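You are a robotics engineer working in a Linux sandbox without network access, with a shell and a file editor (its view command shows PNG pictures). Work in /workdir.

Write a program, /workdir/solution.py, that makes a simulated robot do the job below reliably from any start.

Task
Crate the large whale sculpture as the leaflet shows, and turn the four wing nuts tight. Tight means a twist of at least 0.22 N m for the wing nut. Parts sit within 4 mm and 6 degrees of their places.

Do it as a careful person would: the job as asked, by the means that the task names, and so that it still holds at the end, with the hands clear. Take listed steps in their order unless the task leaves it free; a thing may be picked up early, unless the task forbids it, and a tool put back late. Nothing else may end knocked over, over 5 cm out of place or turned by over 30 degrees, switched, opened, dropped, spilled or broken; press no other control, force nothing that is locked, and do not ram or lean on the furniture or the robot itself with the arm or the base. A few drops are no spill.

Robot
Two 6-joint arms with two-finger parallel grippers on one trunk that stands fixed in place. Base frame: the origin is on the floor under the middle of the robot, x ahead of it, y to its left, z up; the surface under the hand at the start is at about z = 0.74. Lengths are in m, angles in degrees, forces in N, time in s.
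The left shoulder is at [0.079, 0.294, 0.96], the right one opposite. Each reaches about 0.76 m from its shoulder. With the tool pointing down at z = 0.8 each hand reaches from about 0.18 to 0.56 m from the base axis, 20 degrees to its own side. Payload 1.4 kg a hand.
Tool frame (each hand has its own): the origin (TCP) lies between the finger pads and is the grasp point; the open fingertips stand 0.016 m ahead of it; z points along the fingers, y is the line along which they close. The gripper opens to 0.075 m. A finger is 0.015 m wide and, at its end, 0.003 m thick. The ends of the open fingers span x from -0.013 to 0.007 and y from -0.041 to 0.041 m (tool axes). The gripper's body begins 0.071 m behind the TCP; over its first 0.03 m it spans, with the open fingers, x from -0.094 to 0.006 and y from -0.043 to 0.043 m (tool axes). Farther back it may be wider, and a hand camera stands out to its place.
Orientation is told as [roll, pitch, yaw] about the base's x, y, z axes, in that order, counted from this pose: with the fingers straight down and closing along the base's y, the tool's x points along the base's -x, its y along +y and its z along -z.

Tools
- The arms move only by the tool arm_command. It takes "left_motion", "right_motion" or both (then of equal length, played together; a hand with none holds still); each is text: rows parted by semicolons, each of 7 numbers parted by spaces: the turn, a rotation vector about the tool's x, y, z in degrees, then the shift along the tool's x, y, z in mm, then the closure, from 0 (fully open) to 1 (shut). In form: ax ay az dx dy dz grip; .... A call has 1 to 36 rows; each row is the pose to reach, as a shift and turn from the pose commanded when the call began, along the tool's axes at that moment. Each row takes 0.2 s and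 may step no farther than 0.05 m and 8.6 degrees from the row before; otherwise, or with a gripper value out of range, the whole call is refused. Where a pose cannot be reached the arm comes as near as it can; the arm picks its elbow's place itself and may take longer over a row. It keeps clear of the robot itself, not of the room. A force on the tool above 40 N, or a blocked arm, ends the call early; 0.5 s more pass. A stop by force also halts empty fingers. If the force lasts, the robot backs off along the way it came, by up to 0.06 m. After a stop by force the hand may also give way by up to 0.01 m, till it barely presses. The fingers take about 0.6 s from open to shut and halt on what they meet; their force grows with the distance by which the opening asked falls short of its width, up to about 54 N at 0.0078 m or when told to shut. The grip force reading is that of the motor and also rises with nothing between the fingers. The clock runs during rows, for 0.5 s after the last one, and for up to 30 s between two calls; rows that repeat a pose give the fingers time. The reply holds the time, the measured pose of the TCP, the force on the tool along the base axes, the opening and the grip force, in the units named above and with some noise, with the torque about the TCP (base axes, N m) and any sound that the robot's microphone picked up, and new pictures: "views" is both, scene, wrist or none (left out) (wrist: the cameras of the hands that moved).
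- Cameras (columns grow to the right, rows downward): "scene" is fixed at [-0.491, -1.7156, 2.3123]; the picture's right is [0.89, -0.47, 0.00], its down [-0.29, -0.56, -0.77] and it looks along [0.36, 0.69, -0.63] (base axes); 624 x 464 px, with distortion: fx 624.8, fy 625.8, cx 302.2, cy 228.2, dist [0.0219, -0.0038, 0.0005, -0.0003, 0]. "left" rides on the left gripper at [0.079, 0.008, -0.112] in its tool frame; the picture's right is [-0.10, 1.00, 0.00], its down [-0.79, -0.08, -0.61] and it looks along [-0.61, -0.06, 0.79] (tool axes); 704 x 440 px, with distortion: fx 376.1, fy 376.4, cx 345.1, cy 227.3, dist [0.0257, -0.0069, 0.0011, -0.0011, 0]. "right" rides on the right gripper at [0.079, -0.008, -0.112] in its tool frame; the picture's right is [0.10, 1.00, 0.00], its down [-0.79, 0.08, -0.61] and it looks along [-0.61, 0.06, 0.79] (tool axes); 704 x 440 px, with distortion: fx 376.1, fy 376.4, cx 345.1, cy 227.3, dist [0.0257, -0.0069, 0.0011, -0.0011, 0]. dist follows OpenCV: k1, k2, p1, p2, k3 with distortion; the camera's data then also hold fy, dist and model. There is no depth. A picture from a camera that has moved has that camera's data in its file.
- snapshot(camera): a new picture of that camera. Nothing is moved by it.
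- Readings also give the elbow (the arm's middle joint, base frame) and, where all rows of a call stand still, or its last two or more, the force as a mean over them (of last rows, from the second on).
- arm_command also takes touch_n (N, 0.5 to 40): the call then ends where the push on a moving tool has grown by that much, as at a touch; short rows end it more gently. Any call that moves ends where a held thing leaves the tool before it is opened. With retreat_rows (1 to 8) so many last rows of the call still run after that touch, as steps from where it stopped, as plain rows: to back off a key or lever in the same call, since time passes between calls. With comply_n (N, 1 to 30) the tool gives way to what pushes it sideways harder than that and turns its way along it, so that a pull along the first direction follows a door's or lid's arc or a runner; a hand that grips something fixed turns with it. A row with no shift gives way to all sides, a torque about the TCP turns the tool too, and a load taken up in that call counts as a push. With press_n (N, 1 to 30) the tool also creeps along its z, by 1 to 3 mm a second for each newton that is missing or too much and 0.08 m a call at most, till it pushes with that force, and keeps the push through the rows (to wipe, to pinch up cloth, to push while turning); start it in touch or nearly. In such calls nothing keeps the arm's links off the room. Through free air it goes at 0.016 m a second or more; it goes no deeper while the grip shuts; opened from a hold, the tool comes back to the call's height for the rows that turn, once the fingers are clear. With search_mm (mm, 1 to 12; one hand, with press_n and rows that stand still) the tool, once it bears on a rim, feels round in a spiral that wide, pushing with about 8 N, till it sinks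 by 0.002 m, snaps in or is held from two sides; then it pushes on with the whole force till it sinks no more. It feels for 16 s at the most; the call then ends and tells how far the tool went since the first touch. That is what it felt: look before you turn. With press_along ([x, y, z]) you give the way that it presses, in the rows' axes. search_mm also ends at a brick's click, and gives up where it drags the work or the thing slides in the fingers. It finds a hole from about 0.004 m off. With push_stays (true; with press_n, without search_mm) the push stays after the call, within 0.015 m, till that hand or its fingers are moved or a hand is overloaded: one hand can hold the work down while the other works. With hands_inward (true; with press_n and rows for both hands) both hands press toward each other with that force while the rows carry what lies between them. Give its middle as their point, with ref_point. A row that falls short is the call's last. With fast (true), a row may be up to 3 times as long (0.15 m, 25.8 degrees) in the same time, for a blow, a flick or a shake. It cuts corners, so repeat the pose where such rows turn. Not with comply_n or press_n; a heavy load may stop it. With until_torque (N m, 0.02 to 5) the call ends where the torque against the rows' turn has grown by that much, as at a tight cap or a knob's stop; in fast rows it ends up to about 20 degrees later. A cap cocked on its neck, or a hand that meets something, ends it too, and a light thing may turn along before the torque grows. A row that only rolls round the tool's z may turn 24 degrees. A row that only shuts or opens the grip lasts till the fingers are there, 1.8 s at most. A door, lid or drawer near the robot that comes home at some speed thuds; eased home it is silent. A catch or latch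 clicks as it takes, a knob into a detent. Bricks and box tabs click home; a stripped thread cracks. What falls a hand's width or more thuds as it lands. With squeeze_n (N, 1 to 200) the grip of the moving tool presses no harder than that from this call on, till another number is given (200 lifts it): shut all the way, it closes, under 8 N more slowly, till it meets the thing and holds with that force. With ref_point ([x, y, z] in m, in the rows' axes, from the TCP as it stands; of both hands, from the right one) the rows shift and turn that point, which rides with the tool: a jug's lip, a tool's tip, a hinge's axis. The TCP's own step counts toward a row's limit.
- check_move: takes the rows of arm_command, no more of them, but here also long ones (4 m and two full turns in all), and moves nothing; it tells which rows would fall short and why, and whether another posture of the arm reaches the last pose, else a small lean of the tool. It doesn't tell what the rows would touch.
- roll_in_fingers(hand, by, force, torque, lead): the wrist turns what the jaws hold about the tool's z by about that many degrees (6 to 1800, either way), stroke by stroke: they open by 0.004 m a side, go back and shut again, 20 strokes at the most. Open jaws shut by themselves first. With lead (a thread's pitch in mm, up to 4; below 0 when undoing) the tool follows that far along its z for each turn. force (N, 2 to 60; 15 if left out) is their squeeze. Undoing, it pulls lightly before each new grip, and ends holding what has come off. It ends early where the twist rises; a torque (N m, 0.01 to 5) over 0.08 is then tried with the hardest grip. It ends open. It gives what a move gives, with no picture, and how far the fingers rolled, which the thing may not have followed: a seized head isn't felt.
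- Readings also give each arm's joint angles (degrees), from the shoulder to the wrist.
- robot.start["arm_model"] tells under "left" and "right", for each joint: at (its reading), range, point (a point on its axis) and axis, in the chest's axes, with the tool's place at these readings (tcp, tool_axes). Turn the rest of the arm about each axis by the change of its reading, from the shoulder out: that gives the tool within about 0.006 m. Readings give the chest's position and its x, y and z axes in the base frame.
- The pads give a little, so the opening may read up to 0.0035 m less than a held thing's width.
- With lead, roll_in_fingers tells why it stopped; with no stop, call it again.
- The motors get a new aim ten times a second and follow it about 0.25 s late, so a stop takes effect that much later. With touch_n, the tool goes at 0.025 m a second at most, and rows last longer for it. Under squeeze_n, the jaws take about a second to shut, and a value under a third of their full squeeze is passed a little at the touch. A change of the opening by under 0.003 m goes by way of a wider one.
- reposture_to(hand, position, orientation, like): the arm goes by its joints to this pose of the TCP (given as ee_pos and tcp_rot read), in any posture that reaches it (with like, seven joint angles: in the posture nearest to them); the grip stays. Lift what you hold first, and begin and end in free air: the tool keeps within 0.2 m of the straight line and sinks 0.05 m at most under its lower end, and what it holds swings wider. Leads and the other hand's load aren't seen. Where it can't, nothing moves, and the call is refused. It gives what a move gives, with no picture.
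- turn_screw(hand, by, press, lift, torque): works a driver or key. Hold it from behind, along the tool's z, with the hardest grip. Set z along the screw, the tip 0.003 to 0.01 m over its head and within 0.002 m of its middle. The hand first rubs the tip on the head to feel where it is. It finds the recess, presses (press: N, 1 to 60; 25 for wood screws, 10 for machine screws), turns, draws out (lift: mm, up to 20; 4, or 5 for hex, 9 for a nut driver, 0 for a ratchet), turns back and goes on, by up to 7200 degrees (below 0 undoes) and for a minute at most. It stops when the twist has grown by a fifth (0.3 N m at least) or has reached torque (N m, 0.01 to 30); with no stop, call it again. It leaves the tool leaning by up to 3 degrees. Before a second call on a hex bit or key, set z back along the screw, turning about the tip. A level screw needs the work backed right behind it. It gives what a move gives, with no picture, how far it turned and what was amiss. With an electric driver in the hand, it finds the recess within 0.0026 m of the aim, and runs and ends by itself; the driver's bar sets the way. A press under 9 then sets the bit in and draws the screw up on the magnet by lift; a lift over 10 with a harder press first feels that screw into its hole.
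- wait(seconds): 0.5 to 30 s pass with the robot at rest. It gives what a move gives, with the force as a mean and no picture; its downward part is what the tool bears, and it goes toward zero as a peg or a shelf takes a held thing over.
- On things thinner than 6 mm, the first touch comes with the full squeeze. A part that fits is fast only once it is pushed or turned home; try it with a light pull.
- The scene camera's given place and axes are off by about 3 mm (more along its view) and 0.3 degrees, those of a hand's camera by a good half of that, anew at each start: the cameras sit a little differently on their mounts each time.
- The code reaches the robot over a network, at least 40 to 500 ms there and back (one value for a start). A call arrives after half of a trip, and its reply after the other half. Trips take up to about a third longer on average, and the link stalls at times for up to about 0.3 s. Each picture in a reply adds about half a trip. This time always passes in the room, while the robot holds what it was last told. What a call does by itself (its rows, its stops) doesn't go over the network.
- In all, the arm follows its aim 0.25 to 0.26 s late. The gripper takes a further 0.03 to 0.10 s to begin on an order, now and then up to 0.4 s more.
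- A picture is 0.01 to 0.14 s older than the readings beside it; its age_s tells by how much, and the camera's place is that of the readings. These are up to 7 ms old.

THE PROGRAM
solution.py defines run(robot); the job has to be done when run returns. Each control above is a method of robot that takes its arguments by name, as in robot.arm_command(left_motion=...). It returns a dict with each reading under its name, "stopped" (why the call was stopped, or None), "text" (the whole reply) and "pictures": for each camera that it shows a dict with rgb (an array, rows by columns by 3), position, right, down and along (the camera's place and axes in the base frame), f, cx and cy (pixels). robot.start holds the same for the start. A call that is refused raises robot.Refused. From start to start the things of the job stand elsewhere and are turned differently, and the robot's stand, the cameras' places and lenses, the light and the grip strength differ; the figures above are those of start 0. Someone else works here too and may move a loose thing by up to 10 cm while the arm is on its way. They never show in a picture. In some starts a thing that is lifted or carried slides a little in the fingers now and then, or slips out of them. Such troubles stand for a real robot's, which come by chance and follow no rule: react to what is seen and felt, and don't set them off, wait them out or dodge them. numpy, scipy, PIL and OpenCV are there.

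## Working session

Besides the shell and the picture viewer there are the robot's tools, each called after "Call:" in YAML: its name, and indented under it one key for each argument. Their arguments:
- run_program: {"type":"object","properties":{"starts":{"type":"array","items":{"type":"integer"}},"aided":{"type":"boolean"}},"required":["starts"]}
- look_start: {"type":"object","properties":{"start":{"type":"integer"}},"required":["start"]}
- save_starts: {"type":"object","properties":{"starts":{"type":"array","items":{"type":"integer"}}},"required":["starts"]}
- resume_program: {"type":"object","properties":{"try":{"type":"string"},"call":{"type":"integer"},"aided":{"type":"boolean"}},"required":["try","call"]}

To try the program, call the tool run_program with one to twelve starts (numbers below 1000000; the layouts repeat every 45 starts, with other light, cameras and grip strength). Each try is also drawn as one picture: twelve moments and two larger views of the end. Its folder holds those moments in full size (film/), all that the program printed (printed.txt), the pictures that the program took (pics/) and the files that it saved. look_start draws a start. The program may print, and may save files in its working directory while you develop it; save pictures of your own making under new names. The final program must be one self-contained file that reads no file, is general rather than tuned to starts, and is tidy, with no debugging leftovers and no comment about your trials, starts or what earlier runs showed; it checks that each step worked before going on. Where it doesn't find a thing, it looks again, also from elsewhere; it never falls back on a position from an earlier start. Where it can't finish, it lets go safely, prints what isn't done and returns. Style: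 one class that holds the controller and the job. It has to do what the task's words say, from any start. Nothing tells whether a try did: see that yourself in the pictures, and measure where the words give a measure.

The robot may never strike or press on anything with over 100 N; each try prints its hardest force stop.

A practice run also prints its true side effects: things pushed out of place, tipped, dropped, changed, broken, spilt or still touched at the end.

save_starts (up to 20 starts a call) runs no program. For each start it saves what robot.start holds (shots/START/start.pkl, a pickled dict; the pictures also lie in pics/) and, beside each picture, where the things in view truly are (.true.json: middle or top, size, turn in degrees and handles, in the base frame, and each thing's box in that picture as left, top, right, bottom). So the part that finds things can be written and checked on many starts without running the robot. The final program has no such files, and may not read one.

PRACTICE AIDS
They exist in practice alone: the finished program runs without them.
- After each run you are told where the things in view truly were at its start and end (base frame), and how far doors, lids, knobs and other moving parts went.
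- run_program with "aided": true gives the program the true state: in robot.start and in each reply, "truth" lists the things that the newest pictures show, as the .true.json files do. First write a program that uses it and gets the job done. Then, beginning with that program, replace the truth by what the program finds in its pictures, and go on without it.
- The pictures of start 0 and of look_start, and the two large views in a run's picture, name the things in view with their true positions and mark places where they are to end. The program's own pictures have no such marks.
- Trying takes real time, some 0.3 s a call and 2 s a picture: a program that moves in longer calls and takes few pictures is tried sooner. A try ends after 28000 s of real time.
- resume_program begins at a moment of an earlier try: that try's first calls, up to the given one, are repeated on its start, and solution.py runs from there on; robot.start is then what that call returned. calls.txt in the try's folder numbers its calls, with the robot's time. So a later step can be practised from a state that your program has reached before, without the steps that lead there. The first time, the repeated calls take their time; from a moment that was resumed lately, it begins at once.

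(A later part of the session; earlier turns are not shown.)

Call:
run_program:
  starts: [171,172,173,179,215,169,151,147,162,205,137,153]
  aided: true

```text
start 171: the program ran to its end; ended at 2289 s after 971 calls; force stops 2, the hardest at 45 N; side effects: none; picture: runs/043_start171/film.png
truly, at the start (base frame, m): foam cradle middle [0.652, 0.018, 0.758], turned 28.0 degrees; foam cradle middle [0.664, -0.131, 0.758], turned -17.0 degrees; large whale sculpture middle [0.65, 0.189, 0.761], turned 127.0 degrees; corner post middle [0.593, -0.339, 0.787], turned 107.0 degrees; corner post middle [0.304, -0.4, 0.787], turned 0.0 degrees; corner post middle [0.655, -0.348, 0.787], turned -41.0 degrees; corner post middle [0.578, -0.074, 0.787], turned 146.0 degrees; long slat middle [0.411, 0.135, 0.768], turned 0.0 degrees; long slat middle [0.412, 0.101, 0.768], turned 0.0 degrees; long slat middle [0.412, 0.067, 0.768], turned 0.0 degrees; long slat middle [0.412, 0.033, 0.768], turned 0.0 degrees; short slat middle [0.421, 0.322, 0.768], turned 35.0 degrees; short slat middle [0.44, 0.294, 0.768], turned 35.0 degrees; short slat middle [0.46, 0.266, 0.768], turned 35.0 degrees; short slat middle [0.479, 0.238, 0.768], turned 35.0 degrees; crate lid middle [0.487, -0.5, 0.756], turned -167.0 degrees
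truly, at the end (base frame, m): foam cradle middle [0.46, -0.14, 0.779], turned 180.0 degrees; large whale sculpture middle [0.46, -0.166, 0.801], turned -92.0 degrees; corner post middle [0.523, -0.28, 0.808], turned 90.0 degrees; corner post middle [0.397, -0.281, 0.808], turned 0.0 degrees; corner post middle [0.397, -0.044, 0.808], turned -90.0 degrees; corner post middle [0.523, -0.045, 0.808], turned 180.0 degrees; long slat middle [0.523, -0.163, 0.788], turned 90.0 degrees; long slat middle [0.523, -0.163, 0.833], turned 90.0 degrees; long slat middle [0.396, -0.162, 0.833], turned 90.0 degrees; long slat middle [0.396, -0.163, 0.788], turned 90.0 degrees; short slat middle [0.46, -0.044, 0.833], turned 0.0 degrees; short slat middle [0.46, -0.28, 0.833], turned 0.0 degrees; short slat middle [0.459, -0.044, 0.788], turned 0.0 degrees; short slat middle [0.459, -0.281, 0.788], turned -180.0 degrees; crate lid middle [0.461, -0.163, 0.872], turned -90.0 degrees; wing nut middle [0.397, -0.044, 0.875], turned -103.0 degrees
cradles: the cradle does not go into its place
wing nuts: the fingers did not get hold of the nut
wing nuts: a nut has come off its rod
wing nuts: a nut cannot be found
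wing nuts: a nut cannot be found
wing nuts: a nut cannot be found
Giving up: the wing nuts could not be put right
Not done: wing nuts
[971 2289] end cpu 886 wall 4897

start 172: the program ran to its end; ended at 2244 s after 1309 calls; force stops 0; side effects: none; picture: runs/043_start172/film.png
truly, at the start (base frame, m): foam cradle middle [0.597, -0.253, 0.758], turned 149.0 degrees; foam cradle middle [0.513, 0.06, 0.758], turned 178.0 degrees; large whale sculpture middle [0.579, 0.248, 0.761], turned 21.0 degrees; corner post middle [0.53, -0.205, 0.787], turned -43.0 degrees; corner post middle [0.286, -0.192, 0.787], turned 107.0 degrees; corner post middle [0.346, -0.29, 0.787], turned -164.0 degrees; corner post middle [0.638, -0.339, 0.787], turned -137.0 degrees; long slat middle [0.32, 0.188, 0.768], turned 1.0 degrees; long slat middle [0.321, 0.154, 0.768], turned 1.0 degrees; long slat middle [0.322, 0.12, 0.768], turned 1.0 degrees; long slat middle [0.322, 0.086, 0.768], turned 1.0 degrees; short slat middle [0.331, 0.391, 0.768], turned 31.0 degrees; short slat middle [0.348, 0.361, 0.768], turned 31.0 degrees; short slat middle [0.366, 0.332, 0.768], turned 31.0 degrees; short slat middle [0.383, 0.303, 0.768], turned 31.0 degrees; crate lid middle [0.407, -0.484, 0.756], turned 84.0 degrees
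truly, at the end (base frame, m): foam cradle middle [0.41, -0.177, 0.779], turned 180.0 degrees; foam cradle middle [0.41, -0.09, 0.779], turned 180.0 degrees; large whale sculpture middle [0.41, -0.111, 0.802], turned -90.0 degrees; corner post middle [0.347, -0.23, 0.808], turned 0.0 degrees; corner post middle [0.473, -0.23, 0.808], turned 90.0 degrees; corner post middle [0.473, 0.006, 0.808], turned 180.0 degrees; corner post middle [0.348, 0.005, 0.808], turned -90.0 degrees; long slat middle [0.348, -0.112, 0.833], turned -90.0 degrees; long slat middle [0.474, -0.112, 0.833], turned 90.0 degrees; long slat middle [0.474, -0.112, 0.788], turned 90.0 degrees; long slat middle [0.348, -0.112, 0.788], turned 90.0 degrees; short slat middle [0.411, -0.23, 0.833], turned 0.0 degrees; short slat middle [0.411, 0.006, 0.833], turned 0.0 degrees; short slat middle [0.411, -0.231, 0.788], turned -180.0 degrees; short slat middle [0.411, 0.006, 0.788], turned 0.0 degrees; crate lid middle [0.409, -0.114, 0.872], turned 90.0 degrees
posts: the post has slipped out of the fingers
wing nuts: a nut is not yet down and tight
wing nuts: a nut is not yet down and tight
wing nuts: a nut is not yet down and tight
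ion.py", line 1305, in send
    reply = self.call("arm_command", **{arm.name + "_motion": text}, **options)
  File "solution.py", line 2765, in call
    if time.time()-self.t0>WALL: raise ValueError('wall limit')
                                 ^^^^^^^^^^^^^^^^^^^^^^^^^^^^^^
ValueError: wall limit

[1309 2244] end cpu 265 wall 5101

start 173: the program ran to its end; ended at 776 s after 293 calls; force stops 1, the hardest at 40 N; side effects: crate pallet tipped; crate pallet is still touched; picture: runs/043_start173/film.png
truly, at the start (base frame, m): foam cradle middle [0.581, -0.11, 0.758], turned 88.0 degrees; foam cradle middle [0.458, -0.367, 0.758], turned 37.0 degrees; large whale sculpture middle [0.646, 0.051, 0.761], turned 90.0 degrees; corner post middle [0.354, -0.386, 0.787], turned 94.0 degrees; corner post middle [0.664, -0.242, 0.787], turned -133.0 degrees; corner post middle [0.625, -0.347, 0.787], turned -92.0 degrees; corner post middle [0.625, -0.134, 0.787], turned 62.0 degrees; long slat middle [0.437, 0.116, 0.768], turned -2.0 degrees; long slat middle [0.436, 0.082, 0.768], turned -2.0 degrees; long slat middle [0.434, 0.048, 0.768], turned -2.0 degrees; long slat middle [0.433, 0.014, 0.768], turned -2.0 degrees; short slat middle [0.372, 0.328, 0.768], turned -14.0 degrees; short slat middle [0.364, 0.295, 0.768], turned -14.0 degrees; short slat middle [0.355, 0.263, 0.768], turned -14.0 degrees; short slat middle [0.347, 0.23, 0.768], turned -14.0 degrees; crate lid middle [0.472, -0.536, 0.756], turned -174.0 degrees
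truly, at the end (base frame, m): foam cradle middle [0.336, -0.175, 0.748], turned 5.0 degrees; foam cradle middle [0.331, -0.332, 0.768], turned 155.0 degrees; large whale sculpture middle [0.271, -0.237, 0.76], turned -1.0 degrees; corner post middle [0.3, -0.363, 0.769], turned -92.0 degrees; corner post middle [0.318, -0.337, 1.035], turned 88.0 degrees; corner post middle [0.625, -0.347, 0.787], turned -92.0 degrees; corner post middle [0.3, -0.452, 0.988], turned 81.0 degrees; long slat middle [0.437, 0.116, 0.768], turned -2.0 degrees; long slat middle [0.436, 0.082, 0.768], turned -2.0 degrees; long slat middle [0.434, 0.048, 0.768], turned -2.0 degrees; long slat middle [0.433, 0.014, 0.768], turned -2.0 degrees; short slat middle [0.372, 0.328, 0.768], turned -14.0 degrees; crate lid middle [0.472, -0.536, 0.756], turned -174.0 degrees; wing nut middle [0.309, -0.092, 0.749], turned 92.0 degrees; wing nut middle [0.28, -0.465, 0.749], turned 167.0 degrees; wing nut middle [0.261, -0.201, 0.749], turned 2.0 degrees
whale: the hand met something on its way to the whale
whale: the whale sits askew in the fingers
posts: no hand can bring a post to its place
posts: the right arm was stopped on its way: it fell short
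posts: the right arm was stopped on its way: it fell short
posts: the right arm was stopped on its way: stopped in row 5 (right hand): the arm was blocked; the commanded pose is now the measured one
posts: the right arm was stopped on its way: it fell short
posts: the right arm was stopped on its way: it fell short
posts: the right arm was stopped on its way: it fell short
posts: the right arm was stopped on its way: it fell short
posts: the right arm was stopped on its way: it fell short
Giving up: the posts could not be put right
Not done: posts, lower slats, upper slats, lid, wing nuts
[293 776] end cpu 231 wall 1534

start 179: the program ran to its end; ended at 2014 s after 910 calls; force stops 0; side effects: none; picture: runs/043_start179/film.png
truly, at the start (base frame, m): foam cradle middle [0.698, 0.005, 0.758], turned -142.0 degrees; foam cradle middle [0.709, 0.099, 0.758], turned -91.0 degrees; large whale sculpture middle [0.638, 0.337, 0.761], turned 123.0 degrees; corner post middle [0.657, -0.099, 0.787], turned 131.0 degrees; corner post middle [0.31, -0.187, 0.787], turned -126.0 degrees; corner post middle [0.572, -0.257, 0.787], turned -80.0 degrees; corner post middle [0.728, -0.116, 0.787], turned -6.0 degrees; long slat middle [0.411, 0.247, 0.768], turned 0.0 degrees; long slat middle [0.411, 0.213, 0.768], turned 0.0 degrees; long slat middle [0.411, 0.179, 0.768], turned 0.0 degrees; long slat middle [0.412, 0.145, 0.768], turned 0.0 degrees; short slat middle [0.459, 0.413, 0.768], turned 0.0 degrees; short slat middle [0.459, 0.379, 0.768], turned 0.0 degrees; short slat middle [0.459, 0.345, 0.768], turned 0.0 degrees; short slat middle [0.459, 0.311, 0.768], turned 0.0 degrees; crate lid middle [0.515, -0.486, 0.756], turned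 11.0 degrees
truly, at the end (base frame, m): foam cradle middle [0.508, -0.039, 0.779], turned 0.0 degrees; foam cradle middle [0.508, -0.126, 0.779], turned 180.0 degrees; large whale sculpture middle [0.508, -0.062, 0.801], turned -90.0 degrees; corner post middle [0.571, -0.18, 0.808], turned 90.0 degrees; corner post middle [0.572, 0.056, 0.808], turned 180.0 degrees; corner post middle [0.445, 0.056, 0.808], turned -89.0 degrees; corner post middle [0.445, -0.18, 0.808], turned 0.0 degrees; long slat middle [0.446, -0.062, 0.833], turned -90.0 degrees; long slat middle [0.445, -0.062, 0.788], turned -90.0 degrees; long slat middle [0.571, -0.062, 0.788], turned 90.0 degrees; long slat middle [0.571, -0.061, 0.833], turned 90.0 degrees; short slat middle [0.508, -0.18, 0.833], turned 180.0 degrees; short slat middle [0.508, 0.057, 0.833], turned 0.0 degrees; short slat middle [0.508, 0.056, 0.788], turned 0.0 degrees; short slat middle [0.508, -0.18, 0.788], turned 0.0 degrees; crate lid middle [0.509, -0.062, 0.872], turned 90.0 degrees
The whale is crated and the four wing nuts are tight.
[910 2014] end cpu 193 wall 4137

start 215: the program ran to its end; ended at 1810 s after 895 calls; force stops 0; side effects: none; picture: runs/043_start215/film.png
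truly, at the start (base frame, m): foam cradle middle [0.641, -0.117, 0.758], turned 119.0 degrees; foam cradle middle [0.686, -0.219, 0.758], turned 172.0 degrees; large whale sculpture middle [0.654, 0.168, 0.761], turned 136.0 degrees; corner post middle [0.646, -0.309, 0.787], turned -80.0 degrees; corner post middle [0.34, -0.443, 0.787], turned 128.0 degrees; corner post middle [0.681, -0.378, 0.787], turned 31.0 degrees; corner post middle [0.507, -0.371, 0.787], turned -52.0 degrees; long slat middle [0.426, 0.143, 0.768], turned -2.0 degrees; long slat middle [0.425, 0.109, 0.768], turned -2.0 degrees; long slat middle [0.424, 0.075, 0.768], turned -2.0 degrees; long slat middle [0.423, 0.041, 0.768], turned -2.0 degrees; short slat middle [0.457, 0.331, 0.768], turned 0.0 degrees; short slat middle [0.457, 0.297, 0.768], turned 0.0 degrees; short slat middle [0.457, 0.263, 0.768], turned 0.0 degrees; short slat middle [0.457, 0.229, 0.768], turned 0.0 degrees; crate lid middle [0.541, -0.619, 0.756], turned 1.0 degrees
truly, at the end (base frame, m): foam cradle middle [0.509, -0.14, 0.779], turned 180.0 degrees; foam cradle middle [0.508, -0.227, 0.779], turned 180.0 degrees; large whale sculpture middle [0.509, -0.163, 0.801], turned -90.0 degrees; corner post middle [0.447, -0.044, 0.808], turned -90.0 degrees; corner post middle [0.571, -0.282, 0.808], turned 90.0 degrees; corner post middle [0.573, -0.046, 0.808], turned 180.0 degrees; corner post middle [0.445, -0.28, 0.808], turned 0.0 degrees; long slat middle [0.571, -0.164, 0.788], turned 90.0 degrees; long slat middle [0.571, -0.164, 0.833], turned 90.0 degrees; long slat middle [0.445, -0.162, 0.833], turned 89.0 degrees; long slat middle [0.445, -0.162, 0.788], turned -91.0 degrees; short slat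 middle [0.507, -0.281, 0.788], turned 179.0 degrees; short slat middle [0.507, -0.281, 0.833], turned 179.0 degrees; short slat middle [0.509, -0.044, 0.833], turned -1.0 degrees; short slat middle [0.509, -0.044, 0.788], turned -1.0 degrees; crate lid middle [0.508, -0.162, 0.872], turned 90.0 degrees
The whale is crated and the four wing nuts are tight.
[895 1810] end cpu 177 wall 4021

start 169: the program ran to its end; ended at 2360 s after 1276 calls; force stops 0; side effects: crate nut is still touched; picture: runs/043_start169/film.png
truly, at the start (base frame, m): foam cradle middle [0.722, -0.195, 0.758], turned 149.0 degrees; foam cradle middle [0.699, -0.091, 0.758], turned 24.0 degrees; large whale sculpture middle [0.69, 0.318, 0.761], turned 163.0 degrees; corner post middle [0.407, -0.182, 0.787], turned -136.0 degrees; corner post middle [0.631, -0.254, 0.787], turned 95.0 degrees; corner post middle [0.719, 0.055, 0.787], turned 162.0 degrees; corner post middle [0.763, -0.115, 0.787], turned -151.0 degrees; long slat middle [0.469, 0.289, 0.768], turned -2.0 degrees; long slat middle [0.467, 0.255, 0.768], turned -2.0 degrees; long slat middle [0.466, 0.221, 0.768], turned -2.0 degrees; long slat middle [0.465, 0.187, 0.768], turned -2.0 degrees; short slat middle [0.518, 0.494, 0.768], turned -17.0 degrees; short slat middle [0.508, 0.461, 0.768], turned -17.0 degrees; short slat middle [0.498, 0.429, 0.768], turned -17.0 degrees; short slat middle [0.488, 0.396, 0.768], turned -17.0 degrees; crate lid middle [0.496, -0.438, 0.756], turned -147.0 degrees
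truly, at the end (base frame, m): foam cradle middle [0.56, 0.009, 0.779], turned 180.0 degrees; large whale sculpture middle [0.56, -0.013, 0.801], turned -90.0 degrees; corner post middle [0.497, -0.132, 0.808], turned 0.0 degrees; corner post middle [0.623, -0.132, 0.808], turned 90.0 degrees; corner post middle [0.623, 0.104, 0.808], turned -180.0 degrees; corner post middle [0.497, 0.104, 0.808], turned -90.0 degrees; long slat middle [0.498, -0.013, 0.788], turned -90.0 degrees; long slat middle [0.623, -0.013, 0.788], turned -90.0 degrees; long slat middle [0.623, -0.014, 0.833], turned 90.0 degrees; short slat middle [0.561, 0.104, 0.833], turned 0.0 degrees; short slat middle [0.56, -0.132, 0.833], turned 0.0 degrees; short slat middle [0.561, 0.104, 0.788], turned 0.0 degrees; short slat middle [0.56, -0.132, 0.788], turned 0.0 degrees; crate lid middle [0.559, -0.012, 0.872], turned -90.0 degrees; wing nut middle [0.475, 0.154, 0.749], turned 35.0 degrees; wing nut middle [0.497, 0.105, 0.875], turned -12.0 degrees
whale: the hand met something on its way to the whale
wing nuts: the fingers did not get hold of the nut
wing nuts: a nut is not yet down and tight
wing nuts: a nut is not yet down and tight
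ion.py", line 1305, in send
    reply = self.call("arm_command", **{arm.name + "_motion": text}, **options)
  File "solution.py", line 2765, in call
    if time.time()-self.t0>WALL: raise ValueError('wall limit')
                                 ^^^^^^^^^^^^^^^^^^^^^^^^^^^^^^
ValueError: wall limit

[1276 2360] end cpu 210 wall 5101

start 151: the program ran to its end; ended at 289 s after 113 calls; force stops 0; side effects: none; picture: runs/043_start151/film.png
truly, at the start (base frame, m): foam cradle middle [0.674, 0.144, 0.758], turned -15.0 degrees; foam cradle middle [0.717, -0.215, 0.758], turned 59.0 degrees; large whale sculpture middle [0.755, 0.301, 0.761], turned 77.0 degrees; corner post middle [0.427, -0.18, 0.787], turned 46.0 degrees; corner post middle [0.398, -0.281, 0.787], turned -128.0 degrees; corner post middle [0.433, 0.028, 0.787], turned 86.0 degrees; corner post middle [0.758, -0.155, 0.787], turned -3.0 degrees; long slat middle [0.486, 0.231, 0.768], turned 2.0 degrees; long slat middle [0.488, 0.197, 0.768], turned 2.0 degrees; long slat middle [0.489, 0.163, 0.768], turned 2.0 degrees; long slat middle [0.491, 0.129, 0.768], turned 2.0 degrees; short slat middle [0.494, 0.429, 0.768], turned 22.0 degrees; short slat middle [0.506, 0.397, 0.768], turned 22.0 degrees; short slat middle [0.519, 0.366, 0.768], turned 22.0 degrees; short slat middle [0.532, 0.334, 0.768], turned 22.0 degrees; crate lid middle [0.532, -0.477, 0.756], turned -27.0 degrees
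truly, at the end (base frame, m): foam cradle middle [0.56, -0.033, 0.774], turned 0.0 degrees; foam cradle middle [0.56, -0.126, 0.779], turned 0.0 degrees; large whale sculpture middle [0.818, 0.321, 0.761], turned 89.0 degrees; corner post middle [0.427, -0.18, 0.787], turned 46.0 degrees; corner post middle [0.398, -0.281, 0.787], turned -128.0 degrees; corner post middle [0.433, 0.028, 0.787], turned 86.0 degrees; corner post middle [0.758, -0.155, 0.787], turned -3.0 degrees; long slat middle [0.486, 0.231, 0.768], turned 2.0 degrees; long slat middle [0.488, 0.197, 0.768], turned 2.0 degrees; long slat middle [0.489, 0.163, 0.768], turned 2.0 degrees; long slat middle [0.491, 0.129, 0.768], turned 2.0 degrees; short slat middle [0.494, 0.429, 0.768], turned 22.0 degrees; short slat middle [0.506, 0.397, 0.768], turned 22.0 degrees; short slat middle [0.519, 0.366, 0.768], turned 22.0 degrees; short slat middle [0.532, 0.334, 0.768], turned 22.0 degrees; crate lid middle [0.532, -0.477, 0.756], turned -27.0 degrees
whale: the fingers did not get hold of the whale
whale: no hand can bring a whale to its place
whale: no hand can bring a whale to its place
whale: no hand can bring a whale to its place
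Giving up: the whale could not be put right
Not done: whale, posts, lower slats, upper slats, lid, wing nuts
[113 289] end cpu 89 wall 566

start 147: the program ran to its end; ended at 2053 s after 903 calls; force stops 2, the hardest at 40 N; side effects: none; picture: runs/043_start147/film.png
truly, at the start (base frame, m): foam cradle middle [0.669, -0.251, 0.758], turned -174.0 degrees; foam cradle middle [0.686, -0.35, 0.758], turned -165.0 degrees; large whale sculpture middle [0.657, 0.091, 0.761], turned 104.0 degrees; corner post middle [0.58, -0.384, 0.787], turned -54.0 degrees; corner post middle [0.644, -0.409, 0.787], turned -2.0 degrees; corner post middle [0.507, -0.339, 0.787], turned 73.0 degrees; corner post middle [0.407, -0.356, 0.787], turned 165.0 degrees; long slat middle [0.46, 0.135, 0.768], turned 1.0 degrees; long slat middle [0.46, 0.101, 0.768], turned 1.0 degrees; long slat middle [0.461, 0.067, 0.768], turned 1.0 degrees; long slat middle [0.462, 0.033, 0.768], turned 1.0 degrees; short slat middle [0.483, 0.31, 0.768], turned 5.0 degrees; short slat middle [0.486, 0.276, 0.768], turned 5.0 degrees; short slat middle [0.489, 0.242, 0.768], turned 5.0 degrees; short slat middle [0.492, 0.208, 0.768], turned 5.0 degrees; crate lid middle [0.466, -0.567, 0.756], turned 11.0 degrees
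truly, at the end (base frame, m): foam cradle middle [0.509, -0.141, 0.779], turned 180.0 degrees; foam cradle middle [0.508, -0.228, 0.779], turned 180.0 degrees; large whale sculpture middle [0.509, -0.163, 0.802], turned -90.0 degrees; corner post middle [0.446, -0.044, 0.808], turned -90.0 degrees; corner post middle [0.445, -0.281, 0.808], turned 0.0 degrees; corner post middle [0.571, -0.282, 0.808], turned 91.0 degrees; corner post middle [0.573, -0.046, 0.808], turned 180.0 degrees; long slat middle [0.572, -0.163, 0.788], turned 89.0 degrees; long slat middle [0.571, -0.163, 0.833], turned 90.0 degrees; long slat middle [0.446, -0.162, 0.833], turned 90.0 degrees; long slat middle [0.445, -0.161, 0.788], turned 90.0 degrees; short slat middle [0.507, -0.281, 0.833], turned 180.0 degrees; short slat middle [0.509, -0.045, 0.788], turned -1.0 degrees; short slat middle [0.508, -0.045, 0.833], turned -1.0 degrees; short slat middle [0.508, -0.281, 0.788], turned 0.0 degrees; crate lid middle [0.51, -0.162, 0.872], turned 90.0 degrees
The whale is crated and the four wing nuts are tight.
[903 2052] end cpu 174 wall 4583

start 162: the program ran to its end; ended at 2115 s after 933 calls; force stops 0; side effects: none; picture: runs/043_start162/film.png
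truly, at the start (base frame, m): foam cradle middle [0.676, 0.036, 0.758], turned 39.0 degrees; foam cradle middle [0.754, -0.412, 0.758], turned -112.0 degrees; large whale sculpture middle [0.636, 0.278, 0.761], turned 173.0 degrees; corner post middle [0.552, -0.356, 0.787], turned 61.0 degrees; corner post middle [0.426, -0.292, 0.787], turned -30.0 degrees; corner post middle [0.378, -0.227, 0.787], turned -106.0 degrees; corner post middle [0.646, -0.173, 0.787], turned -171.0 degrees; long slat middle [0.442, 0.167, 0.768], turned 2.0 degrees; long slat middle [0.443, 0.133, 0.768], turned 2.0 degrees; long slat middle [0.444, 0.099, 0.768], turned 2.0 degrees; long slat middle [0.445, 0.065, 0.768], turned 2.0 degrees; short slat middle [0.418, 0.376, 0.768], turned 27.0 degrees; short slat middle [0.433, 0.346, 0.768], turned 27.0 degrees; short slat middle [0.449, 0.316, 0.768], turned 27.0 degrees; short slat middle [0.465, 0.286, 0.768], turned 27.0 degrees; crate lid middle [0.494, -0.538, 0.756], turned -89.0 degrees
truly, at the end (base frame, m): foam cradle middle [0.508, -0.089, 0.779], turned 0.0 degrees; foam cradle middle [0.508, -0.176, 0.779], turned 0.0 degrees; large whale sculpture middle [0.508, -0.112, 0.801], turned -90.0 degrees; corner post middle [0.571, -0.23, 0.808], turned 90.0 degrees; corner post middle [0.445, -0.23, 0.808], turned 0.0 degrees; corner post middle [0.571, 0.006, 0.808], turned 180.0 degrees; corner post middle [0.445, 0.007, 0.808], turned -90.0 degrees; long slat middle [0.571, -0.112, 0.833], turned 90.0 degrees; long slat middle [0.446, -0.112, 0.833], turned 90.0 degrees; long slat middle [0.445, -0.112, 0.788], turned 90.0 degrees; long slat middle [0.571, -0.112, 0.788], turned 90.0 degrees; short slat middle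 [0.509, 0.006, 0.788], turned 0.0 degrees; short slat middle [0.508, -0.23, 0.788], turned 180.0 degrees; short slat middle [0.509, 0.006, 0.833], turned 0.0 degrees; short slat middle [0.508, -0.23, 0.833], turned 0.0 degrees; crate lid middle [0.508, -0.112, 0.872], turned -90.0 degrees
The whale is crated and the four wing nuts are tight.
[933 2115] end cpu 185 wall 4339

start 205: the program ran to its end; ended at 1838 s after 930 calls; force stops 0; side effects: none; picture: runs/043_start205/film.png
truly, at the start (base frame, m): foam cradle middle [0.712, -0.355, 0.758], turned -158.0 degrees; foam cradle middle [0.705, -0.105, 0.758], turned 108.0 degrees; large whale sculpture middle [0.679, 0.228, 0.761], turned -142.0 degrees; corner post middle [0.336, -0.464, 0.787], turned 42.0 degrees; corner post middle [0.438, -0.339, 0.787], turned -122.0 degrees; corner post middle [0.639, -0.059, 0.787], turned 84.0 degrees; corner post middle [0.712, -0.279, 0.787], turned -82.0 degrees; long slat middle [0.444, 0.138, 0.768], turned 0.0 degrees; long slat middle [0.444, 0.104, 0.768], turned 0.0 degrees; long slat middle [0.444, 0.07, 0.768], turned 0.0 degrees; long slat middle [0.444, 0.036, 0.768], turned 0.0 degrees; short slat middle [0.419, 0.317, 0.768], turned -2.0 degrees; short slat middle [0.418, 0.283, 0.768], turned -2.0 degrees; short slat middle [0.416, 0.249, 0.768], turned -2.0 degrees; short slat middle [0.415, 0.215, 0.768], turned -2.0 degrees; crate lid middle [0.612, -0.547, 0.756], turned 42.0 degrees
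truly, at the end (base frame, m): foam cradle middle [0.508, -0.227, 0.779], turned 180.0 degrees; foam cradle middle [0.508, -0.14, 0.779], turned 180.0 degrees; large whale sculpture middle [0.508, -0.163, 0.801], turned -90.0 degrees; corner post middle [0.571, -0.281, 0.808], turned 89.0 degrees; corner post middle [0.572, -0.045, 0.808], turned 180.0 degrees; corner post middle [0.445, -0.281, 0.808], turned 0.0 degrees; corner post middle [0.446, -0.045, 0.808], turned -90.0 degrees; long slat middle [0.571, -0.163, 0.833], turned 90.0 degrees; long slat middle [0.445, -0.164, 0.833], turned 90.0 degrees; long slat middle [0.571, -0.162, 0.788], turned 90.0 degrees; long slat middle [0.445, -0.163, 0.788], turned 90.0 degrees; short slat middle [0.508, -0.281, 0.833], turned -180.0 degrees; short slat middle [0.509, -0.045, 0.833], turned 0.0 degrees; short slat middle [0.509, -0.045, 0.788], turned 0.0 degrees; short slat middle [0.508, -0.281, 0.788], turned -180.0 degrees; crate lid middle [0.51, -0.164, 0.872], turned 90.0 degrees
cradles: the cradle sits askew in the fingers
whale: the whale sits askew in the fingers
The whale is crated and the four wing nuts are tight.
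[930 1838] end cpu 166 wall 3959

start 137: the program ran to its end; ended at 1933 s after 875 calls; force stops 0; side effects: none; picture: runs/043_start137/film.png
truly, at the start (base frame, m): foam cradle middle [0.632, -0.163, 0.758], turned -172.0 degrees; foam cradle middle [0.704, -0.122, 0.758], turned -102.0 degrees; large whale sculpture middle [0.6, 0.168, 0.761], turned 44.0 degrees; corner post middle [0.65, -0.22, 0.787], turned -64.0 degrees; corner post middle [0.541, -0.39, 0.787], turned 78.0 degrees; corner post middle [0.304, -0.233, 0.787], turned 170.0 degrees; corner post middle [0.648, -0.08, 0.787], turned 16.0 degrees; long slat middle [0.366, 0.144, 0.768], turned 1.0 degrees; long slat middle [0.367, 0.11, 0.768], turned 1.0 degrees; long slat middle [0.367, 0.076, 0.768], turned 1.0 degrees; long slat middle [0.368, 0.042, 0.768], turned 1.0 degrees; short slat middle [0.336, 0.335, 0.768], turned 13.0 degrees; short slat middle [0.344, 0.302, 0.768], turned 13.0 degrees; short slat middle [0.352, 0.269, 0.768], turned 13.0 degrees; short slat middle [0.359, 0.235, 0.768], turned 13.0 degrees; crate lid middle [0.561, -0.564, 0.756], turned 175.0 degrees
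truly, at the end (base frame, m): foam cradle middle [0.458, -0.228, 0.779], turned 180.0 degrees; large whale sculpture middle [0.458, -0.164, 0.801], turned -90.0 degrees; corner post middle [0.396, -0.045, 0.808], turned -91.0 degrees; corner post middle [0.522, -0.045, 0.808], turned 180.0 degrees; corner post middle [0.395, -0.281, 0.808], turned 0.0 degrees; corner post middle [0.521, -0.281, 0.808], turned 90.0 degrees; long slat middle [0.521, -0.163, 0.833], turned 90.0 degrees; long slat middle [0.521, -0.163, 0.788], turned 90.0 degrees; long slat middle [0.396, -0.162, 0.833], turned 90.0 degrees; long slat middle [0.395, -0.162, 0.788], turned -90.0 degrees; short slat middle [0.457, -0.281, 0.833], turned 180.0 degrees; short slat middle [0.458, -0.045, 0.833], turned 0.0 degrees; short slat middle [0.458, -0.045, 0.788], turned 0.0 degrees; short slat middle [0.458, -0.281, 0.788], turned 0.0 degrees; crate lid middle [0.46, -0.162, 0.872], turned -90.0 degrees; wing nut middle [0.396, -0.045, 0.875], turned -104.0 degrees
The whale is crated and the four wing nuts are tight.
[875 1933] end cpu 238 wall 4135

start 153: the program ran to its end; ended at 1799 s after 882 calls; force stops 0; side effects: none; picture: runs/043_start153/film.png
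truly, at the start (base frame, m): foam cradle middle [0.717, -0.04, 0.758], turned 138.0 degrees; foam cradle middle [0.686, 0.106, 0.758], turned 85.0 degrees; large whale sculpture middle [0.689, 0.258, 0.761], turned -81.0 degrees; corner post middle [0.527, -0.251, 0.787], turned 62.0 degrees; corner post middle [0.377, -0.172, 0.787], turned -78.0 degrees; corner post middle [0.713, -0.297, 0.787], turned 169.0 degrees; corner post middle [0.405, -0.257, 0.787], turned 126.0 degrees; long slat middle [0.462, 0.223, 0.768], turned -1.0 degrees; long slat middle [0.462, 0.189, 0.768], turned -1.0 degrees; long slat middle [0.461, 0.155, 0.768], turned -1.0 degrees; long slat middle [0.461, 0.121, 0.768], turned -1.0 degrees; short slat middle [0.488, 0.443, 0.768], turned 8.0 degrees; short slat middle [0.492, 0.409, 0.768], turned 8.0 degrees; short slat middle [0.497, 0.375, 0.768], turned 8.0 degrees; short slat middle [0.502, 0.342, 0.768], turned 8.0 degrees; crate lid middle [0.506, -0.409, 0.756], turned -166.0 degrees
truly, at the end (base frame, m): foam cradle middle [0.508, -0.126, 0.779], turned 180.0 degrees; foam cradle middle [0.509, -0.039, 0.779], turned 180.0 degrees; large whale sculpture middle [0.508, -0.061, 0.801], turned -88.0 degrees; corner post middle [0.571, -0.18, 0.808], turned 90.0 degrees; corner post middle [0.446, -0.18, 0.808], turned 0.0 degrees; corner post middle [0.446, 0.056, 0.808], turned -90.0 degrees; corner post middle [0.572, 0.056, 0.808], turned 180.0 degrees; long slat middle [0.446, -0.061, 0.788], turned -90.0 degrees; long slat middle [0.446, -0.062, 0.833], turned -90.0 degrees; long slat middle [0.572, -0.062, 0.788], turned 90.0 degrees; long slat middle [0.572, -0.061, 0.833], turned 90.0 degrees; short slat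 middle [0.508, 0.056, 0.833], turned 0.0 degrees; short slat middle [0.508, 0.056, 0.788], turned 0.0 degrees; short slat middle [0.508, -0.18, 0.788], turned 0.0 degrees; short slat middle [0.508, -0.179, 0.833], turned -180.0 degrees; crate lid middle [0.508, -0.062, 0.872], turned -91.0 degrees
whale: the whale sits askew in the fingers
lid: the lid is not where it was
The whale is crated and the four wing nuts are tight.
[882 1798] end cpu 156 wall 3868
```

```bash
cd /workdir; for r in 172 169 171; do echo "=== $r"; sed -n '/MOVE lid/,$p' runs/043_start$r/trace.txt | sed -n '/MOVE nut/,$p' | grep "MOVE\|STROKE\|TROUBLE\|tight\|STOPPED\|SHORT\|bottom\|swing" | sed 's/ F \[/ F[/; s/  */ /g; s/pinch.*to/to/' | cut -c1-140 | awk '{k=$3; if(k=="STOPPED"&&last==k){n++} else {if(n)print "   (+"n" stops)"; n=0; print}; last=k}'; done
```

```text
=== 172
[502 1162] MOVE nut (-128.3 0.7 -26.0|-0.1 0.0 14.9) l48/48:4.3 to (63.0 118.0 106.9|0.0 0.0 0.0)
[520 1200] swing [ 0.9 0.3 -0. ] F[-2. -3. 1.] w 35.2
[521 1202] bottom [ 0.3 -1.1 -0.1] [-0.8 0.1 -0.5] F[-3. 1. -1.] w 35.2
[524 1206] STROKE left (63.0 118.0 106.9|0.0 0.0 -18.1) 150 tilt 45
[698 1467] tight [ 63.3 118.7 100.9] F[ 2. -1. -1.] w 52.2
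[698 1467] TROUBLE RuntimeError('a nut is not yet down and tight') advance
[698 1467] STROKE left (63.3 118.7 100.9|0.3 0.2 160.7) 150 tilt 45
[727 1508] STOPPED arm_command stopped in row 1 (left hand): the held thing left the tool; the commanded pose is now the measured one
[935 1770] tight [ 63.3 118.5 100.6] F[ 2. -1. -0.] w 51.8
[935 1770] TROUBLE RuntimeError('a nut is not yet down and tight') advance
[935 1770] STROKE left (63.3 118.5 100.6|-0.3 0.2 161.6) 150 tilt 45
[1162 2060] tight [ 63.1 118.2 100.7] F[ 1. -1. -0.] w 52.1
[1162 2060] TROUBLE RuntimeError('a nut is not yet down and tight') advance
[1162 2060] STROKE left (63.1 118.2 100.7|0.5 0.6 161.1) 150 tilt 45
[1309 2244] TROUBLE ValueError('wall limit') send
=== 169
[553 1168] MOVE nut (-143.8 147.6 -26.1|0.0 0.1 26.0) l36/36:2.7 to (63.0 118.0 106.9|0.0 0.0 0.0)
[564 1194] TROUBLE RuntimeError('the fingers did not get hold of the nut') carry
[568 1201] MOVE nut (0.4 -180.3 -25.7|-0.0 -0.0 163.2) r42/42:3.9 to (63.0 -118.0 106.9|0.0 0.0 0.0)
[586 1243] swing [-0.5 2.6 0.8] F[-1. -3. 3.] w 34.8
[587 1245] bottom [ 1.3 -0.1 1.9] [-0.1 0.2 0.2] F[-2. 0. 0.] w 34.8
[590 1250] STROKE right (63.0 -118.0 106.9|0.0 0.0 57.1) 110 tilt 50
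[656 1392] STOPPED arm_command stopped in row 4 (right hand): the held thing left the tool; the commanded pose is now the measured one
[711 1489] tight [ 63.1 -118.1 101. ] F[ 2. 1. -1.] w 51.7
[711 1489] MOVE nut (-175.0 -102.2 -25.6|-0.0 0.0 17.4) l6/6:1.2 to (-63.0 118.0 106.9|0.0 0.0 0.0)
[731 1531] swing [-1.4 -2.5 0.3] F[-0. 2. 0.] w 15.0
[732 1533] bottom [0.2 0.2 0.4] [ 0.4 -0.3 0.1] F[-3. 1. 0.] w 15.0
[735 1537] STROKE left (-63.0 118.0 106.9|0.0 0.0 39.0) 165 tilt 10
[805 1680] STOPPED arm_command stopped in row 2 (left hand): the held thing left the tool; the commanded pose is now the measured one
   (+6 stops)
[914 1832] tight [-63. 118.1 100.2] F[ 2. -1. -0.] w 52.0
[914 1832] TROUBLE RuntimeError('a nut is not yet down and tight') advance
[914 1832] STROKE left (-63.0 118.1 100.2|-0.1 -0.0 173.8) 165 tilt 10
[959 1895] STOPPED arm_command stopped in row 2 (left hand): the held thing left the tool; the commanded pose is now the measured one
   (+19 stops)
[1167 2200] tight [-62.6 118. 99.5] F[-3. 0. -1.] w 51.7
[1167 2200] TROUBLE RuntimeError('a nut is not yet down and tight') advance
[1167 2200] STROKE left (-62.6 118.0 99.5|-0.4 -0.1 167.0) 165 tilt 10
[1181 2224] STOPPED arm_command stopped in row 3 (left hand): the held thing left the tool; the commanded pose is now the measured one
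   (+7 stops)
[1276 2360] TROUBLE ValueError('wall limit') send
=== 171
[530 1109] MOVE nut (-128.5 -160.7 -25.9|0.0 -0.0 175.0) r18/18:3.2 to (63.0 -118.0 106.9|0.0 0.0 0.0)
[549 1148] swing [-0.1 1.8 0.3] F[-0. -3. 0.] w 34.8
[550 1150] bottom [-0.6 0.1 -2. ] [-0.3 0.5 -0.3] F[-4. -0. -2.] w 34.8
[553 1154] STROKE right (63.0 -118.0 106.9|0.0 0.0 24.1) 155 tilt 35
[620 1277] tight [ 63.2 -117.7 99.9] F[ 2. -0. -0.] w 51.9
[620 1277] MOVE nut (-186.4 302.1 -25.6|-0.0 0.0 104.9) r6/6:1.1 to (-63.0 -118.0 106.9|0.0 0.0 0.0)
[638 1316] swing [ 0.4 -2. -0. ] F[-0. 4. 4.] w 15.0
[639 1318] bottom [-2.8 0.8 1.9] [ 0. -0.3 -0.6] F[ 0. -1. 3.] w 15.0
[642 1324] STROKE right (-63.0 -118.0 106.9|0.0 0.0 14.9) 165 tilt 0
[697 1437] tight [ -63.8 -117.4 100.8] F[ 0. -0. -1.] w 51.9
[697 1437] MOVE nut (-159.3 370.6 -25.9|-0.0 -0.0 137.6) l12/12:1.3 to (-63.0 118.0 106.9|0.0 0.0 0.0)
[715 1471] swing [ 1.2 1.4 -0. ] F[-3. -2. 1.] w 14.8
[716 1473] bottom [-0.2 0.3 0.9] [-0.2 -0.8 0.5] F[ 0. 0. -0.] w 14.8
[719 1477] STROKE right (-63.0 118.0 106.9|0.0 0.0 -127.9) 165 tilt 5
[775 1591] tight [-63.2 118.1 101.2] F[ 0. 0. -1.] w 51.9
[775 1591] MOVE nut (-120.8 -24.1 -25.9|-0.0 0.0 82.7) r48s30/48:6.6 to (63.0 118.0 106.9|0.0 0.0 0.0)
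[782 1611] STOPPED arm_command stopped in row 2 (right hand): the force on the tool passed its limit at 45 N (the readings are from after th
   (+1 stops)
[787 1617] TROUBLE RuntimeError('the fingers did not get hold of the nut') carry
[791 1625] MOVE nut (-110.8 -11.1 -25.9|0.1 0.0 52.7) r54/54:4.1 to (63.0 118.0 106.9|0.0 0.0 0.0)
[809 1664] swing [ 1.3 -1.3 -0.6] F[-6. 0. 3.] w 34.8
[810 1666] bottom [ 1.1 -0.1 -0.4] [0.2 0.3 0.1] F[-2. -1. -1.] w 34.8
[813 1670] STROKE right (63.0 118.0 106.9|0.0 0.0 48.0) 135 tilt 45
[826 1695] STOPPED arm_command stopped in row 4 (right hand): the torque grew by the amount asked; the commanded pose is now the measured on
   (+1 stops)
[829 1699] SHORT ["right hand out of reach, approached as far as the arm can: row 1 (row 1: the arm can't take that pose from this posture; 
[838 1710] tight [ 63. 118. 100.7] F[ 1. 1. -0.] w 52.1
[838 1710] TROUBLE RuntimeError('a nut has come off its rod') advance
[883 1894] TROUBLE LookupError('a nut cannot be found') advance
[927 2075] TROUBLE LookupError('a nut cannot be found') advance
[970 2255] TROUBLE LookupError('a nut cannot be found') advance
```

```bash
cd /workdir && grep -v "settle\|detect [a-z ]*[0-9.]*s$" runs/043_start173/trace.txt | sed -n '/MOVE whale/,$p' | sed 's/  */ /g' | cut -c1-150 | head -75
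```

```text
[115 404] MOVE whale (186.0 215.2 -26.3|-0.2 -0.1 89.0) l23*:10.0 pinch [34. 0. 23.] to (70.0 405.0 -25.7|0.0 0.0 30.0)
[117 414] track left whale ok share 0.82 seen 125 sur 5 [-1.92 1.16 -3.33 0.33 0.34 -0.2 ]
[117 414] track left long slat ok share 0.97 seen 59 sur 1 [ 2.39 2.11 -0.43 -0.07 0.15 0.12]
[117 414] track left long slat ok share 0.95 seen 49 sur 1 [ 2.14 1.75 -0.22 -0.03 -0.01 -0.06]
[117 414] track left long slat ok share 0.87 seen 39 sur 0 [ 0.81 1.98 -0.09 0.01 0.03 0.08]
[119 418] track left whale ok share 0.81 seen 121 sur 4 [1.46 0.37 1.08 0.24 0.3 0.04]
[125 427] TROUBLE RuntimeError('the hand met something on its way to the whale') carry
[131 441] detect whale 0.3s 
 (189.3 210.4 -26.3|-0.6 -0.6 91.7) share 0.87 merit 85 lead 85
[131 441] MOVE whale (189.3 210.4 -26.3|-0.6 -0.6 91.7) l35R*:10.4 pinch [-26. 0. 21.] to (70.0 405.0 -25.7|0.0 0.0 30.0)
[133 449] track left whale ok share 0.87 seen 187 sur 3 [ 2.26 0.05 0.46 -0.69 -0.04 1.02]
[133 449] track left long slat ok share 1.00 seen 15 sur 1 [-0.14 -0.86 0.29 -0.05 -0.01 0.04]
[133 449] track left long slat ok share 1.00 seen 45 sur 1 [-0.56 0.13 -0.04 0.01 0.14 0.22]
[133 449] track left long slat ok share 0.98 seen 51 sur 1 [ 0.63 0.09 -0.15 -0.03 -0.04 0.12]
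[133 449] track left long slat ok share 0.88 seen 41 sur 0 [ 0.88 1.66 -0.01 -0.01 0.01 0.3 ]
[135 452] track left whale ok share 0.82 seen 146 sur 1 [-0.51 0.53 -0.57 -0.08 -0.13 0.06]
[138 457] grip w 30.0
[139 458] TROUBLE RuntimeError('the whale sits askew in the fingers') carry
[140 460] track left whale ok share 0.71 seen 84 sur 1 [-0.49 1.28 -0.04 1.26 1.82 2.36]
[143 470] track left whale ok share 0.68 seen 80 sur 6 [-0.99 0.77 1.28 2.43 1.28 -1.53]
[143 470] search ['0.69/80', '0.69/80'] F [ 0. -0. 0.] w 29.3
[143 470] track left whale ok share 0.68 seen 81 sur 0 [-0.08 0.05 0.01 0.08 0.08 -0.04]
[143 470] search whale False [-0.17 0.12 0.14 0.22 0.15 -0.11]
[144 473] down [ 0. -0.6 2.5] [-0.3 0.2 0.2] F [ 0. -0. 2.] w 29.3
[147 477] track left whale ok share 0.71 seen 138 sur 2 [-0.04 -2.12 -0.26 0.27 -0.17 -0.9 ]
[147 477] MOVE whale (46.8 428.8 -25.7|0.2 -0.1 59.1) l43/43:3.3 pinch [14. 0. 23.] to (0.0 0.0 15.0|0.0 0.0 -90.0)
[150 486] track left whale ok share 0.82 seen 121 sur 2 [ 1.22 -0.36 1.34 0.02 -0.41 0.36]
[150 486] track left short slat ok share 0.93 seen 50 sur 1 [ 1.57 -1.68 0.62 -0.09 -0.03 0.24]
[152 489] track left whale ok share 0.70 seen 175 sur 1 [-0.66 -0.09 -0.45 -0.1 -0.31 -0.11]
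[155 494] grip w 41.5
[158 498] track left whale ok share 0.69 seen 114 sur 0 [ 0. -0.07 -0.23 0.05 0.08 0.29]
[161 510] track right base ok share 0.93 seen 418 sur 1 [-0.89 -0.13 -0.43 -0.07 0.11 -0. ]
[162 511] track left base ok share 0.90 seen 158 sur 2 [-0.72 -0.46 0.32 -0.05 0.16 0.12]
[162 511] track right whale ok share 0.69 seen 99 sur 2 [ 0.31 0.55 -0.44 0.23 -1.04 -0.61]
[162 511] track left whale NO share 0.56 seen 115 sur 17 [0. 0. 0. 0. 0. 0.]
[162 511] search ['0.58/219', '0.62/209'] F [-0. 0. 1.] w 0.0
[162 511] track right whale ok share 0.67 seen 99 sur 0 [ 0.21 0.37 -0.45 0.19 -0.79 -0.51]
[162 511] track left whale NO share 0.47 seen 121 sur 0 [0. 0. 0. 0. 0. 0.]
[162 511] search whale False [ 0.09 -0.17 0.07 -0.01 0.02 0.07]
[164 515] track right base ok share 0.92 seen 388 sur 4 [-0.66 -0.02 0.39 -0.05 0.01 -0.05]
[165 516] track left base ok share 0.91 seen 166 sur 5 [-0.67 -0.61 0.25 -0. 0.01 -0.04]
[165 516] track right whale ok share 0.71 seen 94 sur 16 [-3.04 -0.38 -0.59 -0.88 -0.55 0.18]
[165 516] track left whale NO share 0.53 seen 138 sur 6 [0. 0. 0. 0. 0. 0.]
[165 516] search ['0.56/228', '0.56/228'] F [-0. 0. 1.] w 0.0
[165 516] search whale False [0. 0. 0. 0. 0. 0.]
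[166 519] bottom [2.9 0.8 3.7] [ 0. -0.6 -0.6] F [-4. 5. -1.] w 41.5
[169 523] track right base ok share 0.93 seen 395 sur 1 [-0.06 -0.08 -0.01 -0. 0. -0.03]
[170 524] track left base ok share 0.95 seen 206 sur 0 [ 0.43 -0.05 0.3 -0.06 -0.04 0.05]
[170 524] search ['0.52/296', '0.63/291'] F [-0. 0. 1.] w 0.0
[170 524] track right whale ok share 0.64 seen 126 sur 0 [ 0.28 0.76 -0.6 -0.23 -0.74 -1.2 ]
[170 524] track left whale ok share 0.60 seen 157 sur 0 [ 0.2 -0.09 0.02 -0.24 -0.04 0.26]
[170 524] search whale False [ 0.6 -2. -5.74 1.39 -5.64 -0.04]
[170 524] left [ 0.7 -3.5 -1. ] [ 6.6 2.3 56.9] F [ 2. -2. -1.] w 52.1
[174 538] track left base ok share 0.95 seen 451 sur 1 [ 1.24 0.78 1. -0. -0.16 0.08]
[174 538] search ['0.79/142', '0.84/140'] F [-1. 2. -1.] w 0.0
[174 538] track left whale ok share 0.84 seen 140 sur 0 [ 0.05 0.15 -0.15 0.01 -0. 0.01]
[174 538] search whale True [ 0.54 0.31 -0.34 0.16 0.75 0.68]
[174 538] left [ 0.9 -4.4 -1.3] [ 5.9 2.4 56.9] F [-1. 2. -1.] w 0.0
[178 547] track right base ok share 0.95 seen 481 sur 1 [-1.06 0.14 -0.2 -0.01 0.1 -0.01]
[178 547] search ['0.72/185', '0.78/186'] F [-2. -1. -1.] w 0.0
[178 547] track right whale ok share 0.78 seen 186 sur 0 [ 0.02 -0.09 0.12 -0.01 -0.03 -0. ]
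[178 547] search whale True [ 0.04 -0.74 0.26 -0.58 -0.08 0.13]
[178 547] left [ 0.4 -4.3 -1.1] [ 6. 1.8 57. ] F [ 1. -0. 1.] w 0.0
[178 547] MOVE whale (1.0 -6.5 13.9|1.8 -6.0 -89.8) r2/6:0.0 pinch [24. 0. 23.] to (0.0 0.0 15.0|0.0 0.0 -90.0)
[180 553] track right base ok share 0.96 seen 246 sur 1 [-0.3 -0.14 -0.21 0.01 0.02 -0.07]
[180 553] track right whale ok share 0.82 seen 136 sur 1 [ 0.4 -0.09 -0.45 0. 0.83 0.28]
[182 557] track right base ok share 0.98 seen 127 sur 0 [ 0.19 -0.11 -0.15 -0.01 -0.02 -0.03]
[182 557] track right whale ok share 0.76 seen 133 sur 3 [ 0.98 0.12 -0.46 -0.39 0.7 0.13]
[186 562] grip w 42.4
[188 565] track right base ok share 0.94 seen 101 sur 0 [ 0.05 0.27 -0.15 0.01 -0.01 0. ]
[188 565] track right whale ok share 0.74 seen 90 sur 3 [ 1.81 -0.04 -0.5 0.23 -2.01 0.32]
[191 571] track left base ok share 0.94 seen 284 sur 0 [-0.03 -0.08 0.33 -0.01 -0.04 -0.03]
[192 573] track right base ok share 0.94 seen 102 sur 1 [-0.51 0.11 -0.21 0. 0.08 0.01]
[192 573] track left whale ok share 0.80 seen 113 sur 2 [-0.33 0.43 0.61 -0.2 0.32 0.01]
[192 573] track right whale ok share 0.75 seen 90 sur 2 [ 0.15 -0.21 -0.17 0.25 0.02 0.08]
```

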